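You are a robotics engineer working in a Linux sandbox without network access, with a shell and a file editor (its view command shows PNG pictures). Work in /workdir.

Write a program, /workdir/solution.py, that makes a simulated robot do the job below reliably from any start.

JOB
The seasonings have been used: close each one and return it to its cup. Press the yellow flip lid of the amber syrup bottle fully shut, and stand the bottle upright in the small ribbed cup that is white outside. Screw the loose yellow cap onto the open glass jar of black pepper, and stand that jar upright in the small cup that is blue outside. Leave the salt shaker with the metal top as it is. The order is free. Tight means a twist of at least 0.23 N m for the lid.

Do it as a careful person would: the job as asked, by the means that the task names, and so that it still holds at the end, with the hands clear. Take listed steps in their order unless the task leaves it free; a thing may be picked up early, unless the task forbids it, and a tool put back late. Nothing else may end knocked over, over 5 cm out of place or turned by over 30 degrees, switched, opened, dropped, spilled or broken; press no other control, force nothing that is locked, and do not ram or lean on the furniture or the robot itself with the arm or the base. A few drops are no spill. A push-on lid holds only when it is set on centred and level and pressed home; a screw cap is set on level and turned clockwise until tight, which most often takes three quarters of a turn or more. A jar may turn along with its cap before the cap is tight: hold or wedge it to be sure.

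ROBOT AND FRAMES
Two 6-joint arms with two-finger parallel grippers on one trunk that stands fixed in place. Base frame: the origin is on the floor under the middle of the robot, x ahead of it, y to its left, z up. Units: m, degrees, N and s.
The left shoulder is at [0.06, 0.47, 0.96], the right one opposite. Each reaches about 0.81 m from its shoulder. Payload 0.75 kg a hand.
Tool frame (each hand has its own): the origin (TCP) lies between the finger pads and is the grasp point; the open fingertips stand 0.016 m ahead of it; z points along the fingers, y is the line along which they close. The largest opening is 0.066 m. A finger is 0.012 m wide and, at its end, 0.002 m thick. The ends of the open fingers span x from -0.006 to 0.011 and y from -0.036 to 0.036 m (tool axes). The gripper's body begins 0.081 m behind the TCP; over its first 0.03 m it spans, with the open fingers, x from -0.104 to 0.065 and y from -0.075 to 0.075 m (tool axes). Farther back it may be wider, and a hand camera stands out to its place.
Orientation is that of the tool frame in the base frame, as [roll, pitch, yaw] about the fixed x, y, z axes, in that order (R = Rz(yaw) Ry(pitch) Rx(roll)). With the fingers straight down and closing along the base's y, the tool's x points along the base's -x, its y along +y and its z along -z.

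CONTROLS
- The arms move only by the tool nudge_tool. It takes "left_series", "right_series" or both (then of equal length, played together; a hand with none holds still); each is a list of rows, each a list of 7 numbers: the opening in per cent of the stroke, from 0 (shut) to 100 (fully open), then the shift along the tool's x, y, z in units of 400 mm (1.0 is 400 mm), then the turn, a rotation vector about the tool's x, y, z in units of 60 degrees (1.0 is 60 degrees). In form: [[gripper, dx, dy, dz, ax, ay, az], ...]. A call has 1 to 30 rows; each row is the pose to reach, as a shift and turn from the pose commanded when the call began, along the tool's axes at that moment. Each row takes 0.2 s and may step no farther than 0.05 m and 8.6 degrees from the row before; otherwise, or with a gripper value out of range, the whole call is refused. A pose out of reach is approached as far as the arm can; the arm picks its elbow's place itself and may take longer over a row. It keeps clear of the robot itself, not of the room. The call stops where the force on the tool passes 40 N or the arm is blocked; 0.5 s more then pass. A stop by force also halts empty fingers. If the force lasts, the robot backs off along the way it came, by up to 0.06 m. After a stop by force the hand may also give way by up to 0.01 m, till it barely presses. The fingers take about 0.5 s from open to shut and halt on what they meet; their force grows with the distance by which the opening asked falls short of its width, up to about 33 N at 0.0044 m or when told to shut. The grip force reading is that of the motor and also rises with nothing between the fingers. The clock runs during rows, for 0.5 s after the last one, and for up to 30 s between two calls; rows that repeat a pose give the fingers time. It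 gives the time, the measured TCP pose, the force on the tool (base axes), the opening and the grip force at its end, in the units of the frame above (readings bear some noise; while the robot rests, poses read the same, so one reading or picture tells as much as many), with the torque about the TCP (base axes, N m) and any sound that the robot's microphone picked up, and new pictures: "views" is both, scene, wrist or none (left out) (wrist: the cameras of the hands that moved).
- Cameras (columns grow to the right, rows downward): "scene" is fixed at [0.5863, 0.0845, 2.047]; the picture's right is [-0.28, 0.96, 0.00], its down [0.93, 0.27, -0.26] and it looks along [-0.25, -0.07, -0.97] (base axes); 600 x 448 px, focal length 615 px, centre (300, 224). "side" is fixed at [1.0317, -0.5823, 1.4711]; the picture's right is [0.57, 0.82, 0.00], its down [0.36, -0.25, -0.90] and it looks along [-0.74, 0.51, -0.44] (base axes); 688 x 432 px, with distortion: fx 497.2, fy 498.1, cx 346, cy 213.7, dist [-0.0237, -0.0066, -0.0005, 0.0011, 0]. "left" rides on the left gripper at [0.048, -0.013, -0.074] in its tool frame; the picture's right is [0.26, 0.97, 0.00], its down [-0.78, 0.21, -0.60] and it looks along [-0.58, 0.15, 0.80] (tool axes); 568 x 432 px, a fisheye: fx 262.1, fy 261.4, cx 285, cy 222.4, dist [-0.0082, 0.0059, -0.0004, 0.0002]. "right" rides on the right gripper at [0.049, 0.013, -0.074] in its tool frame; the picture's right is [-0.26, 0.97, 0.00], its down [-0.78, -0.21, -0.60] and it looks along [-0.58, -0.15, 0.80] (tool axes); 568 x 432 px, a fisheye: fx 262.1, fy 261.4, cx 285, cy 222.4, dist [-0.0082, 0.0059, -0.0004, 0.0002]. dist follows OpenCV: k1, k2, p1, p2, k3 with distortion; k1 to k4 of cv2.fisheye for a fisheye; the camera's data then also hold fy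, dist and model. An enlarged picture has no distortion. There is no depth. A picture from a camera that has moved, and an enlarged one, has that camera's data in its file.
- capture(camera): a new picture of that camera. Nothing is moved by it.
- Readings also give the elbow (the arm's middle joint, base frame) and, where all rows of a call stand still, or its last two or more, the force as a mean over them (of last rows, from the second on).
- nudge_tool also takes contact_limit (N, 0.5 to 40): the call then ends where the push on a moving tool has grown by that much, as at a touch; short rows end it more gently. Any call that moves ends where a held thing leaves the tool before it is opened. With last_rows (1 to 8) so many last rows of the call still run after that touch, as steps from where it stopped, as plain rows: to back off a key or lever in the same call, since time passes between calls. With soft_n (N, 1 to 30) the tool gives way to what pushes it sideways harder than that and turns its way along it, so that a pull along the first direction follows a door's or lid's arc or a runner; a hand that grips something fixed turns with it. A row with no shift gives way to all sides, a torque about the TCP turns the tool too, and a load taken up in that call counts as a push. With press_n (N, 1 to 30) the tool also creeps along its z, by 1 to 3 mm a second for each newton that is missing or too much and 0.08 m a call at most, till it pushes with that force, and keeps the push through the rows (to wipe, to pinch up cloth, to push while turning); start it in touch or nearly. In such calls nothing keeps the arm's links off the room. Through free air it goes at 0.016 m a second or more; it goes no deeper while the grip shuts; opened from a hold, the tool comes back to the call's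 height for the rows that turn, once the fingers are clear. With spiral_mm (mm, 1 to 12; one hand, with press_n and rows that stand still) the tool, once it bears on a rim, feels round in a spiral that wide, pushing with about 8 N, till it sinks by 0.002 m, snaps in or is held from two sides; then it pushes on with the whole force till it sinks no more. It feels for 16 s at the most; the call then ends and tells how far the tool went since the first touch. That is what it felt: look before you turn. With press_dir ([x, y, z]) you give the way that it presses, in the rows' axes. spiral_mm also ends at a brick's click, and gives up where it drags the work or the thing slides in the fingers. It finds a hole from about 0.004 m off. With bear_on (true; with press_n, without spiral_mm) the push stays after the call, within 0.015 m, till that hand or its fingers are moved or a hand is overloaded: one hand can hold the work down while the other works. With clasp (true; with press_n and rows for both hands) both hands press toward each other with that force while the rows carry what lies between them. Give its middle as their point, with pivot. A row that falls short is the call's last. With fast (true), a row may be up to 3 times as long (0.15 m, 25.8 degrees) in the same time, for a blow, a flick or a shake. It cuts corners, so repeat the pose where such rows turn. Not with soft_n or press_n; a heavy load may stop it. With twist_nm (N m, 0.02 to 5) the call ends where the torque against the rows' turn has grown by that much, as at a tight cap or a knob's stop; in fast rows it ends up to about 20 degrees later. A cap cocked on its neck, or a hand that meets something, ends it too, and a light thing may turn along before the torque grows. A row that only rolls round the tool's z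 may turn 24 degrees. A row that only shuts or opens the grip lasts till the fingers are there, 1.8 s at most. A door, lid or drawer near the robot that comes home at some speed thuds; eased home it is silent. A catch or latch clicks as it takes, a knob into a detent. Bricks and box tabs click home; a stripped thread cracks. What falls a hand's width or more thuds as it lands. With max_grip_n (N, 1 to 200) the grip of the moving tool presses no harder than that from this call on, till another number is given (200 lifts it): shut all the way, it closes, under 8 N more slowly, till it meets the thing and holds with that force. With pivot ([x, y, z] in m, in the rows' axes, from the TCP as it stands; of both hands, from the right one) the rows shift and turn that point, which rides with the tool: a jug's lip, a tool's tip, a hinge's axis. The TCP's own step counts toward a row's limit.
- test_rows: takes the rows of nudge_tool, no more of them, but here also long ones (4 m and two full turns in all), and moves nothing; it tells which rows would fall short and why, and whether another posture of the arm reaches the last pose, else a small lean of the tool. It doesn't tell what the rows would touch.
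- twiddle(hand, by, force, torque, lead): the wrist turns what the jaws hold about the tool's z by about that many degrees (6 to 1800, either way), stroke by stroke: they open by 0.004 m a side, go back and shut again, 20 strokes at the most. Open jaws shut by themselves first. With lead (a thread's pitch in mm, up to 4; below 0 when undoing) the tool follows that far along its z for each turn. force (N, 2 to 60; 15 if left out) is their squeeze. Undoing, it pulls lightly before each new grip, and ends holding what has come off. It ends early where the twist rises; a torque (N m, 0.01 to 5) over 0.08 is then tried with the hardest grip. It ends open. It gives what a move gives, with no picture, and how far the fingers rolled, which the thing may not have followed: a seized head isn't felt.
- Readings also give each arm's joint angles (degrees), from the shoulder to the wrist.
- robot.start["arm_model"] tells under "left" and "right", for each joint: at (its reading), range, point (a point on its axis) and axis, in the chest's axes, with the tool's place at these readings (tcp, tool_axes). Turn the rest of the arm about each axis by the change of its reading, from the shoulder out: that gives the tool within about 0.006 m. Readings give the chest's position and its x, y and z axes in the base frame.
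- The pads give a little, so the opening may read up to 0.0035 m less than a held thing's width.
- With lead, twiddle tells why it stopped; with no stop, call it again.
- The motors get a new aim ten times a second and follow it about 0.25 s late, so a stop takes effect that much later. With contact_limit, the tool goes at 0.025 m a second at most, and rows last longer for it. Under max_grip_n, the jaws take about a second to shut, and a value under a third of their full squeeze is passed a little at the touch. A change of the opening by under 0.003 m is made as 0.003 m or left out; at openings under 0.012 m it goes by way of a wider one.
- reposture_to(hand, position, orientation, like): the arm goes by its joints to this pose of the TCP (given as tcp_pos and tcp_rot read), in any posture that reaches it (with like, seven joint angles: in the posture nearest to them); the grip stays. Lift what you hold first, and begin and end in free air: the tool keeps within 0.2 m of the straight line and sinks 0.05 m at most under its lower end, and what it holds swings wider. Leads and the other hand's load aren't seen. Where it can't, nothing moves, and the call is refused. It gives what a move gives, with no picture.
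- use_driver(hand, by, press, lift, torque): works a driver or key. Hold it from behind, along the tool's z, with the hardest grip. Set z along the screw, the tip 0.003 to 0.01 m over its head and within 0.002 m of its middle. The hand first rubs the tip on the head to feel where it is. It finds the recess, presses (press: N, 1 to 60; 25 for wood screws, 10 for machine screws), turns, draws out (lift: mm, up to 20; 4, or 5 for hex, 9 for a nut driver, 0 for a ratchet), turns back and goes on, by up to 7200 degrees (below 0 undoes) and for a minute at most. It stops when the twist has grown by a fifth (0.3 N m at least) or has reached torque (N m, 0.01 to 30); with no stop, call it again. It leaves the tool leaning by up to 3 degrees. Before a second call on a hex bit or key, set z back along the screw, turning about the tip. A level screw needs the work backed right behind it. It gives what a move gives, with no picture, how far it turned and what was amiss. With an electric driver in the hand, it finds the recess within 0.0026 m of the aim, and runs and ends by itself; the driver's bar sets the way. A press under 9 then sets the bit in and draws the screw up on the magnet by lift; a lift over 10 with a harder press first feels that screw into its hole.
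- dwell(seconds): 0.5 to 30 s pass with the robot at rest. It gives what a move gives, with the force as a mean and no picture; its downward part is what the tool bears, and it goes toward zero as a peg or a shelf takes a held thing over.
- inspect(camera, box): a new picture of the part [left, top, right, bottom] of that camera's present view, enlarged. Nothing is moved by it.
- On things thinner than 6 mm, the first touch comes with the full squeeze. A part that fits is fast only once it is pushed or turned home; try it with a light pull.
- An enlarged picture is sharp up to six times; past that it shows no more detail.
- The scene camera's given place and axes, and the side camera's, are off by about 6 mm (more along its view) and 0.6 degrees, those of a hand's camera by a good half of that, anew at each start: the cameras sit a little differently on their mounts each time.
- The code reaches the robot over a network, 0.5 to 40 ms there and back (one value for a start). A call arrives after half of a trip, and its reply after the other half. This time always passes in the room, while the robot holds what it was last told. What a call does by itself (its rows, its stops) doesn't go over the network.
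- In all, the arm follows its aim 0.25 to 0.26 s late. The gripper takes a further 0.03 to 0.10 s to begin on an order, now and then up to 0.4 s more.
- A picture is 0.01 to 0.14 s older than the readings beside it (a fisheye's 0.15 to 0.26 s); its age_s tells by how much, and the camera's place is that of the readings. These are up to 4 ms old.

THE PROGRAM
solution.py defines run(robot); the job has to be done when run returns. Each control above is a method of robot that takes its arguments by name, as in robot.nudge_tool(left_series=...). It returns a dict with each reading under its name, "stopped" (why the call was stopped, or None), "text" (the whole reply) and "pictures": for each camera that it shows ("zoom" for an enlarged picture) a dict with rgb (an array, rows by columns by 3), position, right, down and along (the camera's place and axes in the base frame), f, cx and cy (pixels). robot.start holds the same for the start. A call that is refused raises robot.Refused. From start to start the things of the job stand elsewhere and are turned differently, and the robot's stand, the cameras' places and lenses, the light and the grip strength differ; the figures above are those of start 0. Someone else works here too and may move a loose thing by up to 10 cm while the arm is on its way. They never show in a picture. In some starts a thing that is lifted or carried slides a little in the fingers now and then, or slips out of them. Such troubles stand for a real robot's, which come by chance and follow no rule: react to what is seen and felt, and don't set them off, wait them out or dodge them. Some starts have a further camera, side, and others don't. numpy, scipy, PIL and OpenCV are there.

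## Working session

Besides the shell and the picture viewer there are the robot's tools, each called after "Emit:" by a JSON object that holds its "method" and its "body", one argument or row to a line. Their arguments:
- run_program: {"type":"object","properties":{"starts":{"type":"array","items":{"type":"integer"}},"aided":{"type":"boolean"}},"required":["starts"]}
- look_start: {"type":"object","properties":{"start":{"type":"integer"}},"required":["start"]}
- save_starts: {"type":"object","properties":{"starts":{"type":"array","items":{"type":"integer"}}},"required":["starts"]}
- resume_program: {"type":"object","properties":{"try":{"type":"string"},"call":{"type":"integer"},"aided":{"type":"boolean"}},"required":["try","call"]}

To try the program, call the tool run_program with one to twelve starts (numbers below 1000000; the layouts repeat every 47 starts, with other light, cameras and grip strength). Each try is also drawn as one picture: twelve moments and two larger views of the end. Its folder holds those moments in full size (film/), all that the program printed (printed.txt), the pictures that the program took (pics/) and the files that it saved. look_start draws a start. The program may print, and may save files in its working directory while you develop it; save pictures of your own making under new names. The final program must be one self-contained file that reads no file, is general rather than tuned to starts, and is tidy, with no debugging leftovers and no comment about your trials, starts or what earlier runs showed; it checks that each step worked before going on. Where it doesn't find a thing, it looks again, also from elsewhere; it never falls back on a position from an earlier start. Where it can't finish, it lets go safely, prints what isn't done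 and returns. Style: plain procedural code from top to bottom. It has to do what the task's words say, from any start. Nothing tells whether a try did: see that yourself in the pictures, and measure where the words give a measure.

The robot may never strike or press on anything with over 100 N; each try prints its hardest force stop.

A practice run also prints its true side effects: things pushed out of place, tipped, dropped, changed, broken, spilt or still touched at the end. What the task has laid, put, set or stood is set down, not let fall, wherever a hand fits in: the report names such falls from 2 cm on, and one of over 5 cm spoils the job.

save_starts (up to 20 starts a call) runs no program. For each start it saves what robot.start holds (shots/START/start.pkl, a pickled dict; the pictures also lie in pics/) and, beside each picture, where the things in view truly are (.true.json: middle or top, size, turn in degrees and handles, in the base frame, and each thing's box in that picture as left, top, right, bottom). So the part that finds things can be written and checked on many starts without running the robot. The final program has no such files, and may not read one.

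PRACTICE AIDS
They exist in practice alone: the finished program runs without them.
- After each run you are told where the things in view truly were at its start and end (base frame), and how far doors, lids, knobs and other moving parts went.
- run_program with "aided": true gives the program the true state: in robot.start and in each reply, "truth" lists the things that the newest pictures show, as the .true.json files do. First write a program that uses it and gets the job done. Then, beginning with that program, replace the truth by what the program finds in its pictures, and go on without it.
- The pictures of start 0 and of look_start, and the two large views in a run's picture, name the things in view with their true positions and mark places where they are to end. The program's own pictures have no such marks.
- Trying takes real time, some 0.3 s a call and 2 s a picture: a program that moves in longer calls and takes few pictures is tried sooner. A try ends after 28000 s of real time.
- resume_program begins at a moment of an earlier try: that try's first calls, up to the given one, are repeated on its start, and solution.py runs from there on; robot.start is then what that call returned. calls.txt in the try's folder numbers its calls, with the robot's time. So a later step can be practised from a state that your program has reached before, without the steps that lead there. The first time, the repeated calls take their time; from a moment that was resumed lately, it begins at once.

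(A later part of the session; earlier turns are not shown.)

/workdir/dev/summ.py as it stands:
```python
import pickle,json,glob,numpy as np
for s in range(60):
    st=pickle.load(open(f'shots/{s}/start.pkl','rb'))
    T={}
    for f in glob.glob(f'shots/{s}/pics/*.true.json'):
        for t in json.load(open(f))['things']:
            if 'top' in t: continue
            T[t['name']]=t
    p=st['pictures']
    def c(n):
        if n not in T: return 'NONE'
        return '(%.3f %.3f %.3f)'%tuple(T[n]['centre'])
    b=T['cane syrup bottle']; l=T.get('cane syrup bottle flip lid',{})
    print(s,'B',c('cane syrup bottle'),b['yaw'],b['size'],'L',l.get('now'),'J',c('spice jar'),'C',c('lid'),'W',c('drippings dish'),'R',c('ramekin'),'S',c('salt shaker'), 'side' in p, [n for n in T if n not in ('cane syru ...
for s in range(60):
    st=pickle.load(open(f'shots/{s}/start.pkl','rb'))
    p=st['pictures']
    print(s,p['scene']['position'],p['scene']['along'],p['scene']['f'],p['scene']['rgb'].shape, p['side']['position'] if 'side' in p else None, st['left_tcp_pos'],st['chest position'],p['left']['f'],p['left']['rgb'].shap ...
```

```bash
cd /workdir; cat solution.py; echo ----; cat dev/fit0.py | head -150; cat dev/mo.py; python dev/summ.py | head -50
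```

```text
import sys,os
sys.path.insert(0,'/workdir/dev')
def run(robot):
    from lib1 import np,init,cmd,cap,zoom,save,down,truth,project,S
    init(robot)
    cap('scene'); zoom('scene',[200,200,400,400])
    for h,sg in (('left',1),('right',-1)):
        p=np.array([0.45,sg*0.47,1.09]); R=down(0,0)
        for g in (100,75,50,25,0,100):
            cmd(h,p,R,'fing',grip=g,hold=3,views='wrist')
    h='left'; p=np.array([0.42,0.22,1.08]); R=down(-35,0)
    cmd(h,p,R)
    for ax in (R[:,2],R[:,0],R[:,1]):
        for k in list(range(1,7))+list(range(5,-7,-1))+list(range(-5,1)):
            cmd(h,p+ax*k*0.003,R,'step')
    for k in range(3): cmd(h,p,R,'rest',hold=9)
    cap('scene')
    save()
----
import sys,pickle,cv2,numpy as np
sys.path.insert(0,'/workdir/dev')
from lib0 import project,truth,Rot,rotm
A=np.linspace(0,2*np.pi,48,endpoint=False)
def ring(z,a,b=None,n=2):
    b=a if b is None else b
    c,s=np.cos(A),np.sin(A)
    return np.c_[a*np.sign(c)*abs(c)**(2/n),b*np.sign(s)*abs(s)**(2/n),z+0*A]/1000
def part(*r): return np.vstack([ring(*x) for x in r])
MOD={'lid':[part((0,19.3),(16,19.2),(18,17.8))],
 'ramekin':[part((0,41.5),(3,43),(38,44.3),(43,45),(45,44.5),(46,43))],
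 'spice jar':[part((0,19.5),(3,21.5),(71,21.5),(78,18)),part((78,17),(99,17))],
 'cane syrup bottle':[part((0,32,19,2.6),(5,36,23,2.6),(100,36,23,2.6),(110,34.5,22.5,2.6),(152,16,16)),part((153,19),(165,19))],
 'salt shaker':[part((0,19),(4,21),(62,17.5),(76,16.3),(84,11),(88,3))]}
MOD['drippings dish']=MOD['ramekin']
def hull(cpos,P):
    d=P-cpos; ax=d.mean(0); ax/=np.linalg.norm(ax)
    u=np.cross(ax,[0.3,0.5,0.8]); u/=np.linalg.norm(u); v=np.cross(ax,u)
    t=np.c_[d@u,d@v]/(d@ax)[:,None]
    i=cv2.convexHull(t.astype(np.float32)*1000,returnPoints=False)[:,0]; i=np.r_[i,i[0]]
    s=np.r_[0,np.cumsum(np.linalg.norm(np.diff(t[i],axis=0),axis=1))]
    n=int(np.clip(s[-1]*262/3,24,200)); k=(np.arange(n)+.5)*s[-1]/n
    return np.stack([np.interp(k,s,P[i,j]) for j in range(3)],1)
def camof(p,x):
    R=Rot.from_rotvec(x[:3]).as_matrix(); q=dict(p)
    for k in('right','down','along'): q[k]=R@p[k]
    q['position']=p['position']+x[3:6]
    return q
def samples(p,T,fmask):
    parts=[]
    for n,t in T.items():
        if n not in MOD: continue
        R=Rot.from_euler('z',t['yaw'],degrees=True).as_matrix(); c=np.array([*t['centre'][:2],0.915])
        for P in MOD[n]:
            X=hull(p['position'],P@R.T+c); parts.append((n,np.linalg.norm(c-p['position']),X,project(p,X)))
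    out=[]
    for i,(n,d,X,uv) in enumerate(parts):
        tg=np.roll(uv,-1,0)-np.roll(uv,1,0); nr=np.c_[tg[:,1],-tg[:,0]]; nr/=np.linalg.norm(nr,axis=1)[:,None]
        if np.sum(nr*(uv-uv.mean(0)))<0: nr=-nr
        ok=(uv[:,0]>4)&(uv[:,0]<563)&(uv[:,1]>4)&(uv[:,1]<427)
        ok&=~fmask[np.clip(uv[:,1],0,431).astype(int),np.clip(uv[:,0],0,567).astype(int)]
        for j,(n2,d2,X2,uv2) in enumerate(parts):
            if j!=i and d2<=d: ok&=np.array([cv2.pointPolygonTest(uv2.astype(np.float32),(float(a),float(b)),True)<-1.5 for a,b in uv])
        w=0.3 if n in('salt shaker',) else 1
        out.append((X[ok],uv[ok],nr[ok],np.full(ok.sum(),w)))
    return [np.concatenate(x) for x in zip(*out)]
def fit(p,T,fmask):
    lab=cv2.cvtColor(cv2.GaussianBlur(p['rgb'],(0,0),0.7).astype(np.float32)/255,cv2.COLOR_RGB2Lab)*np.float32([0.7,1.3,1.3])
    gx=cv2.Sobel(lab,cv2.CV_32F,1,0)/8; gy=cv2.Sobel(lab,cv2.CV_32F,0,1)/8
    def ev(uv,nr):
        u=uv.astype(np.float32)
        a=cv2.remap(gx,u[...,0],u[...,1],cv2.INTER_LINEAR); b=cv2.remap(gy,u[...,0],u[...,1],cv2.INTER_LINEAR)
        gn=np.linalg.norm(a*nr[:,None,0,None]+b*nr[:,None,1,None],axis=2); gt=np.linalg.norm(a*nr[:,None,1,None]-b*nr[:,None,0,None],axis=2)
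        return np.maximum(gn-gt,0)
    def jac(x,X,nr):
        u0=project(camof(p,x),X)
        return np.stack([((project(camof(p,x+np.eye(6)[k]*1e-5),X)-u0)*nr).sum(1)/1e-5 for k in range(6)],1)
    x=np.zeros(6); sig=np.r_[[0.05]*3,[0.012]*3]; rng=np.random.default_rng(0)
    X,uv,nr,w=samples(p,T,fmask)
    if len(X)<60: return None
    # coarse: random search
    u0=uv; J2=np.stack([(project(camof(p,np.eye(6)[k]*1e-5),X)-u0)/1e-5 for k in range(6)],2)
    mu=np.zeros(6); C=np.diag(sig**2)*0.4
    for it in range(12):
        D=rng.multivariate_normal(mu,C,1200)
        e=ev(u0[:,None]+np.einsum('nak,mk->nma',J2,D),nr); s=(w[:,None]*e/(e+4)).sum(0)-0.5*((D/sig)**2).sum(1)
        b=D[np.argsort(-s)[:40]]; mu=b.mean(0); C=0.7*np.cov(b.T)+0.3*C*0.6
    x=mu
    o=np.arange(-5,5.01,0.25)
    for sg in (2,1.5,1,1,0.8,0.8):
        X,uv,nr,w=samples(camof(p,x),T,fmask); J=jac(x,X,nr)
        e=ev(uv[:,None]+o[None,:,None]*nr[:,None],nr)
        pk=np.zeros_like(e); pk[:,1:-1]=e[:,1:-1]*((e[:,1:-1]>=e[:,:-2])&(e[:,1:-1]>e[:,2:]))
        pk=pk**2/(pk**2+4); dx=np.zeros(6)
        for _ in range(5):
            g=pk*np.exp(-0.5*((o-(J@dx)[:,None])/sg)**2); m=(g*o).sum(1)/(g.sum(1)+1e-9); W=w*g.sum(1)/(g.sum(1)+0.2)
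            H=J.T@(W[:,None]*J)+np.diag(1/sig**2); dx=np.linalg.solve(H,J.T@(W*m)-x/sig**2)
        x=x+dx
    return x,np.sqrt(np.diag(np.linalg.inv(H))),W.sum()/w.sum(),(X,uv,m,W)
if __name__=='__main__':
  np.set_printoptions(precision=1,suppress=True,linewidth=200)
  res=[]
  for run in sys.argv[1:]:
    L=pickle.load(open(run+'/log.pkl','rb')); T={}
    for t,r in L:
        if 'truth' in r: T.update(truth(r))
    for hand in('left','right'):
        V=[r for t,r in L if t=='view' and hand in r['pictures']]
        mx=np.percentile([r['pictures'][hand]['rgb'].mean(2) for r in V],90,axis=0)
        fm=cv2.morphologyEx((mx<115).astype(np.uint8),cv2.MORPH_OPEN,np.ones((3,3))); fm[:120,60:500]=0; fm[:,230:350]=0
        fm=cv2.dilate(fm,np.ones((7,7)))>0
        ims=[]
        for i,r in enumerate(V):
            p=r['pictures'][hand]; f=fit(p,T,fm)
            if f is None: continue
            x,sd,q,(X,uv,m,W)=f
            tcp=np.array(r[hand+'_tcp_pos']); dt=p['position']+x[3:]+Rot.from_rotvec(x[:3]).apply(tcp-p['position'])-tcp
            print(run[-7:],hand,i,'rot',np.degrees(x[:3]),'tcp',dt*1000,'sd %.1f %.1f'%(np.degrees(sd[:3]).max(),sd[3:].max()*1000),'q %.2f'%q,len(X),np.round(r[hand+'_joint angles']))
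            res.append((run,hand,i,x,sd,q,r[hand+'_joint angles'],tcp,r[hand+'_tcp_rot'],{k:v for k,v in p.items() if k!='rgb'}))
            im=p['rgb'][:,:,::-1].copy()
            for a,b in zip(uv,W): cv2.circle(im,tuple(np.int32(a*16)),12,(0,255,0) if b>0.25 else (0,0,255),-1,cv2.LINE_AA,4)
            ims.append(im)
        ims=(ims+ims)[:18]
        cv2.imwrite(f'dev/f_{run[-2:]}_{hand}.png',np.vstack([np.hstack(ims[i:i+3]) for i in range(0,18,3)]))
  pickle.dump(res,open('dev/poses.pkl','wb'))
import sys,cv2,numpy as np
# usage: mo.py out cols width files...
out,cols,w=sys.argv[1],int(sys.argv[2]),int(sys.argv[3])
ims=[]
for f in sys.argv[4:]:
    im=cv2.imread(f); h=int(w*0.76)
    s=min(w/im.shape[1],h/im.shape[0]); im=cv2.resize(im,None,fx=s,fy=s,interpolation=cv2.INTER_AREA if s<1 else cv2.INTER_CUBIC)
    c=np.zeros((h,w,3),np.uint8); c[:im.shape[0],:im.shape[1]]=im[:h,:w]
    cv2.putText(c,'/'.join(f.split('/')[-3:]).replace('/pics','').replace('.png','')[-30:],(3,14),0,0.45,(0,255,0),1)
    ims.append(c)
while len(ims)%cols: ims.append(np.zeros_like(ims[0]))
cv2.imwrite(out,np.vstack([np.hstack(ims[i:i+cols]) for i in range(0,len(ims),cols)]))
0 B (0.477 -0.052 0.998) 65.0 [0.072, 0.046, 0.166] L 80.0 J (0.496 0.088 0.965) C (0.500 0.234 0.924) W (0.543 -0.241 0.938) R (0.460 0.344 0.938) S (0.500 -0.356 0.959) True []
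1 B (0.447 -0.140 0.998) 73.0 [0.072, 0.046, 0.166] L 80.0 J (0.437 0.008 0.965) C NONE W (0.475 -0.356 0.938) R (0.521 0.182 0.938) S (0.450 -0.506 0.959) True []
2 B (0.491 -0.098 0.998) -22.0 [0.072, 0.046, 0.166] L 80.0 J (0.427 0.115 0.965) C (0.500 0.200 0.924) W (0.400 -0.264 0.938) R (0.395 0.252 0.938) S (0.500 -0.390 0.959) True []
3 B (0.535 0.013 0.998) -33.0 [0.072, 0.046, 0.166] L 80.0 J (0.403 0.040 0.965) C NONE W (0.458 -0.223 0.938) R (0.430 0.333 0.938) S (0.571 -0.400 0.959) True []
4 B (0.384 -0.143 0.998) -169.0 [0.072, 0.046, 0.166] L 80.0 J (0.466 -0.052 0.965) C NONE W (0.500 -0.186 0.938) R (0.442 0.173 0.938) S (0.500 -0.522 0.959) True []
5 B (0.465 -0.103 0.998) 107.0 [0.072, 0.046, 0.166] L 80.0 J (0.463 0.041 0.965) C (0.534 0.240 0.924) W (0.505 -0.226 0.938) R (0.584 0.379 0.938) S (0.534 -0.350 0.959) True []
6 B (0.524 0.064 0.998) 10.0 [0.072, 0.046, 0.166] L 80.0 J (0.440 0.156 0.965) C (0.500 0.232 0.924) W (0.539 -0.187 0.938) R (0.381 0.287 0.938) S (0.500 -0.358 0.959) True []
7 B (0.526 -0.028 0.998) 159.0 [0.072, 0.046, 0.166] L 80.0 J (0.381 -0.023 0.965) C (0.387 0.190 0.924) W (0.487 -0.217 0.938) R (0.359 0.348 0.938) S (0.387 -0.400 0.959) True []
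8 B (0.520 -0.065 0.998) -48.0 [0.072, 0.046, 0.166] L 80.0 J (0.471 0.027 0.965) C (0.450 0.177 0.924) W (0.476 -0.224 0.938) R (0.410 0.287 0.938) S (0.450 -0.413 0.959) True []
9 B (0.504 -0.036 0.998) 63.0 [0.072, 0.046, 0.166] L 80.0 J (0.336 0.195 0.965) C (0.450 0.303 0.924) W (0.384 -0.019 0.938) R NONE S (0.450 -0.287 0.959) True ['soap spout collar', 'soap pump', 'disposer button']
10 B (0.418 0.151 0.998) -150.0 [0.072, 0.046, 0.166] L 80.0 J (0.534 0.195 0.965) C (0.450 0.322 0.924) W (0.343 -0.098 0.938) R (0.410 0.432 0.938) S (0.450 -0.268 0.959) True []
11 B (0.597 -0.158 0.998) 163.0 [0.072, 0.046, 0.166] L 80.0 J (0.386 0.025 0.965) C NONE W (0.566 -0.310 0.938) R NONE S (0.500 -0.523 0.959) True []
12 B (0.515 0.038 0.998) -153.0 [0.072, 0.046, 0.166] L 80.0 J (0.623 0.179 0.965) C (0.550 0.251 0.924) W (0.499 -0.253 0.938) R (0.468 0.227 0.938) S (0.550 -0.339 0.959) True []
13 B (0.610 -0.233 0.998) 78.0 [0.072, 0.046, 0.166] L 80.0 J (0.366 0.019 0.965) C NONE W (0.446 -0.223 0.938) R (0.460 0.226 0.938) S (0.500 -0.474 0.959) True []
14 B (0.434 -0.068 0.998) -17.0 [0.072, 0.046, 0.166] L 80.0 J (0.398 0.050 0.965) C (0.366 0.190 0.924) W (0.465 -0.248 0.938) R (0.377 0.318 0.938) S (0.366 -0.400 0.959) True []
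15 B (0.507 -0.229 0.998) -150.0 [0.072, 0.046, 0.166] L 80.0 J (0.500 -0.119 0.965) C NONE W (0.381 -0.247 0.938) R (0.434 0.164 0.938) S (0.500 -0.534 0.959) True []
16 B (0.613 -0.176 0.998) 65.0 [0.072, 0.046, 0.166] L 80.0 J (0.491 -0.068 0.965) C NONE W (0.453 -0.383 0.938) R (0.508 0.311 0.938) S (0.500 -0.507 0.959) True []
17 B (0.541 -0.260 0.998) -2.0 [0.072, 0.046, 0.166] L 80.0 J (0.448 -0.077 0.965) C NONE W (0.474 -0.352 0.938) R (0.396 0.238 0.938) S (0.450 -0.547 0.959) True []
18 B (0.387 -0.120 0.998) 175.0 [0.072, 0.046, 0.166] L 80.0 J (0.484 0.089 0.965) C (0.450 0.157 0.924) W (0.402 -0.290 0.938) R (0.459 0.317 0.938) S (0.450 -0.433 0.959) True []
19 B (0.409 0.080 0.998) 20.0 [0.072, 0.046, 0.166] L 80.0 J (0.351 0.168 0.965) C (0.450 0.198 0.924) W (0.416 -0.280 0.938) R (0.388 0.349 0.938) S (0.450 -0.392 0.959) True ['disposer button']
20 B (0.565 -0.230 0.998) 7.0 [0.072, 0.046, 0.166] L 80.0 J (0.322 0.032 0.965) C NONE W (0.518 -0.354 0.938) R (0.519 0.308 0.938) S (0.450 -0.480 0.959) True []
21 B (0.414 -0.062 0.998) -36.0 [0.072, 0.046, 0.166] L 80.0 J (0.367 0.025 0.965) C (0.450 0.142 0.924) W (0.547 -0.295 0.938) R (0.508 0.341 0.938) S (0.450 -0.448 0.959) True []
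22 B (0.506 0.006 0.998) 19.0 [0.072, 0.046, 0.166] L 80.0 J (0.407 -0.037 0.965) C (0.500 0.185 0.924) W (0.576 -0.256 0.938) R (0.462 0.385 0.938) S (0.500 -0.405 0.959) True []
23 B (0.551 -0.073 0.998) 63.0 [0.072, 0.046, 0.166] L 80.0 J (0.379 0.130 0.965) C (0.450 0.154 0.924) W (0.437 -0.287 0.938) R (0.553 0.247 0.938) S (0.450 -0.436 0.959) True []
24 B (0.483 -0.041 0.998) 12.0 [0.072, 0.046, 0.166] L 80.0 J (0.494 0.033 0.965) C NONE W NONE R (0.435 0.381 0.938) S (0.611 -0.350 0.959) True []
25 B (0.542 -0.231 0.998) -144.0 [0.072, 0.046, 0.166] L 80.0 J (0.422 -0.040 0.965) C NONE W (0.420 -0.396 0.938) R (0.528 0.219 0.938) S NONE True []
26 B (0.523 -0.039 0.998) -157.0 [0.072, 0.046, 0.166] L 80.0 J (0.397 0.108 0.965) C (0.407 0.190 0.924) W (0.376 -0.175 0.938) R (0.470 0.290 0.938) S (0.407 -0.400 0.959) True []
27 B (0.490 -0.146 0.998) -133.0 [0.072, 0.046, 0.166] L 80.0 J (0.454 -0.061 0.965) C NONE W (0.347 -0.390 0.938) R (0.410 0.312 0.938) S (0.450 -0.481 0.959) True []
28 B (0.476 -0.092 0.998) -19.0 [0.072, 0.046, 0.166] L 80.0 J (0.332 0.080 0.965) C (0.485 0.190 0.924) W (0.380 -0.329 0.938) R (0.381 0.198 0.938) S (0.485 -0.400 0.959) True []
29 B (0.492 -0.090 0.998) -122.0 [0.072, 0.046, 0.166] L 80.0 J (0.409 0.128 0.965) C (0.500 0.189 0.924) W (0.526 -0.218 0.938) R (0.567 0.356 0.938) S (0.500 -0.401 0.959) True []
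30 B (0.590 0.086 0.998) -55.0 [0.072, 0.046, 0.166] L 80.0 J (0.407 0.280 0.965) C (0.500 0.277 0.924) W (0.384 -0.166 0.938) R (0.460 0.387 0.938) S (0.500 -0.313 0.959) True []
31 B (0.521 0.003 0.998) -92.0 [0.072, 0.046, 0.166] L 80.0 J (0.310 0.277 0.965) C (0.450 0.386 0.924) W (0.415 -0.102 0.938) R (0.410 0.496 0.938) S (0.450 -0.204 0.959) True []
32 B (0.415 -0.058 0.998) 160.0 [0.072, 0.046, 0.166] L 80.0 J (0.467 0.081 0.965) C (0.391 0.190 0.924) W (0.387 -0.269 0.938) R (0.412 0.317 0.938) S (0.391 -0.400 0.959) True []
33 B (0.339 -0.008 0.998) 105.0 [0.072, 0.046, 0.166] L 80.0 J (0.484 0.091 0.965) C (0.450 0.204 0.924) W (0.345 -0.193 0.938) R (0.452 0.287 0.938) S (0.450 -0.386 0.959) True ['disposer button']
34 B (0.541 -0.219 0.998) 63.0 [0.072, 0.046, 0.166] L 80.0 J (0.428 -0.070 0.965) C NONE W (0.354 -0.197 0.938) R (0.409 0.286 0.938) S (0.502 -0.450 0.959) True []
35 B (0.603 0.030 0.998) 29.0 [0.072, 0.046, 0.166] L 80.0 J (0.410 0.164 0.965) C (0.500 0.257 0.924) W (0.498 -0.217 0.938) R (0.402 0.354 0.938) S (0.500 -0.333 0.959) True []
36 B (0.419 -0.050 0.998) 83.0 [0.072, 0.046, 0.166] L 80.0 J (0.419 0.291 0.965) C (0.500 0.324 0.924) W (0.389 -0.170 0.938) R (0.460 0.434 0.938) S (0.500 -0.266 0.959) True []
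37 B (0.468 -0.073 0.998) 53.0 [0.072, 0.046, 0.166] L 80.0 J (0.451 0.068 0.965) C (0.450 0.205 0.924) W (0.516 -0.207 0.938) R (0.380 0.391 0.938) S (0.450 -0.385 0.959) True ['disposer button']
38 B (0.397 -0.034 0.998) 72.0 [0.072, 0.046, 0.166] L 80.0 J (0.398 0.138 0.965) C (0.519 0.190 0.924) W (0.365 -0.238 0.938) R (0.491 0.328 0.938) S (0.519 -0.400 0.959) True []
39 B (0.449 -0.093 0.998) 133.0 [0.072, 0.046, 0.166] L 80.0 J (0.454 0.005 0.965) C (0.550 0.198 0.924) W (0.597 -0.247 0.938) R (0.438 0.363 0.938) S (0.550 -0.392 0.959) True []
40 B (0.582 -0.046 0.998) -98.0 [0.072, 0.046, 0.166] L 80.0 J (0.417 0.092 0.965) C (0.500 0.245 0.924) W (0.378 -0.117 0.938) R (0.460 0.355 0.938) S (0.500 -0.345 0.959) True []
41 B (0.554 0.071 0.998) -73.0 [0.072, 0.046, 0.166] L 80.0 J (0.469 0.125 0.965) C (0.450 0.294 0.924) W (0.338 -0.216 0.938) R (0.360 0.336 0.938) S (0.450 -0.296 0.959) True []
42 B (0.458 -0.048 0.998) -49.0 [0.072, 0.046, 0.166] L 80.0 J (0.594 0.085 0.965) C NONE W (0.393 -0.192 0.938) R (0.434 0.231 0.938) S (0.500 -0.457 0.959) True []
43 B (0.571 -0.042 0.998) 9.0 [0.072, 0.046, 0.166] L 80.0 J (0.340 0.238 0.965) C (0.450 0.278 0.924) W (0.365 -0.170 0.938) R (0.336 0.341 0.938) S (0.450 -0.312 0.959) True []
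44 B (0.580 0.007 0.998) 113.0 [0.072, 0.046, 0.166] L 80.0 J (0.586 0.168 0.965) C (0.587 0.240 0.924) W (0.466 -0.262 0.938) R (0.632 0.363 0.938) S (0.587 -0.350 0.959) True []
45 B (0.474 -0.033 0.998) -102.0 [0.072, 0.046, 0.166] L 80.0 J (0.476 0.100 0.965) C (0.450 0.232 0.924) W (0.549 -0.194 0.938) R (0.333 0.337 0.938) S (0.450 -0.358 0.959) True []
46 B (0.549 -0.008 0.998) -160.0 [0.072, 0.046, 0.166] L 80.0 J (0.350 0.134 0.965) C (0.497 0.190 0.924) W (0.503 -0.201 0.938) R (0.402 0.256 0.938) S (0.497 -0.400 0.959) True []
47 B (0.477 -0.052 0.998) 65.0 [0.072, 0.046, 0.166] L 80.0 J (0.496 0.088 0.965) C (0.500 0.234 0.924) W (0.543 -0.241 0.938) R (0.460 0.344 0.938) S (0.500 -0.356 0.959) True []
48 B (0.447 -0.140 0.998) 73.0 [0.072, 0.046, 0.166] L 80.0 J (0.437 0.008 0.965) C NONE W (0.475 -0.356 0.938) R (0.521 0.182 0.938) S (0.450 -0.506 0.959) True []
49 B (0.491 -0.098 0.998) -22.0 [0.072, 0.046, 0.166] L 80.0 J (0.427 0.115 0.965) C (0.500 0.200 0.924) W (0.400 -0.264 0.938) R (0.395 0.252 0.938) S (0.500 -0.390 0.959) True []
```

View /workdir/start0/pics/000_scene.png

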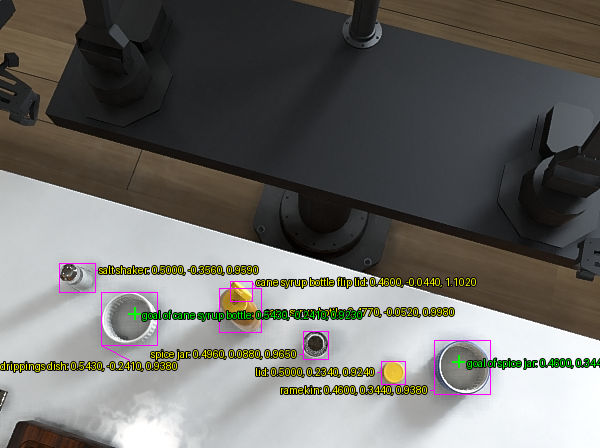

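View /workdir/start0/pics/000_side.png

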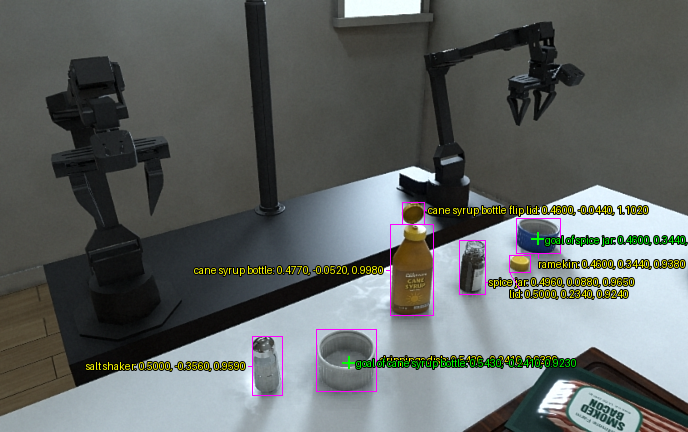

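```bash
cd /workdir; ls runs/006_start5/pics | head -70 | tr '\n' ' '; python dev/mo.py dev/a.png 3 568 $(ls runs/006_start5/pics/*left.png | sed -n '2p;4p;7p;12p;15p;18p')
```

```text
000_left.json 000_left.png 000_right.json 000_right.png 000_scene.json 000_scene.png 000_side.json 000_side.png 001_side.json 001_side.png 002_zoom.json 002_zoom.png 003_zoom.json 003_zoom.png 004_zoom.json 004_zoom.png 005_zoom.json 005_zoom.png 006_zoom.json 006_zoom.png 007_zoom.json 007_zoom.png 009_left.json 009_left.png 011_left.json 011_left.png 014_left.json 014_left.png 017_left.json 017_left.png 020_left.json 020_left.png 022_left.json 022_left.png 025_left.json 025_left.png 028_left.json 028_left.png 030_left.json 030_left.png 032_left.json 032_left.png 035_left.json 035_left.png 037_left.json 037_left.png 040_left.json 040_left.png 042_left.json 042_left.png 045_left.json 045_left.png 047_left.json 047_left.png 049_left.json 049_left.png 052_left.json 052_left.png 055_left.json 055_left.png 057_right.json 057_right.png 060_right.json 060_right.png 062_right.json 062_right.png 065_right.json 065_right.png 068_right.json 068_right.png 
```

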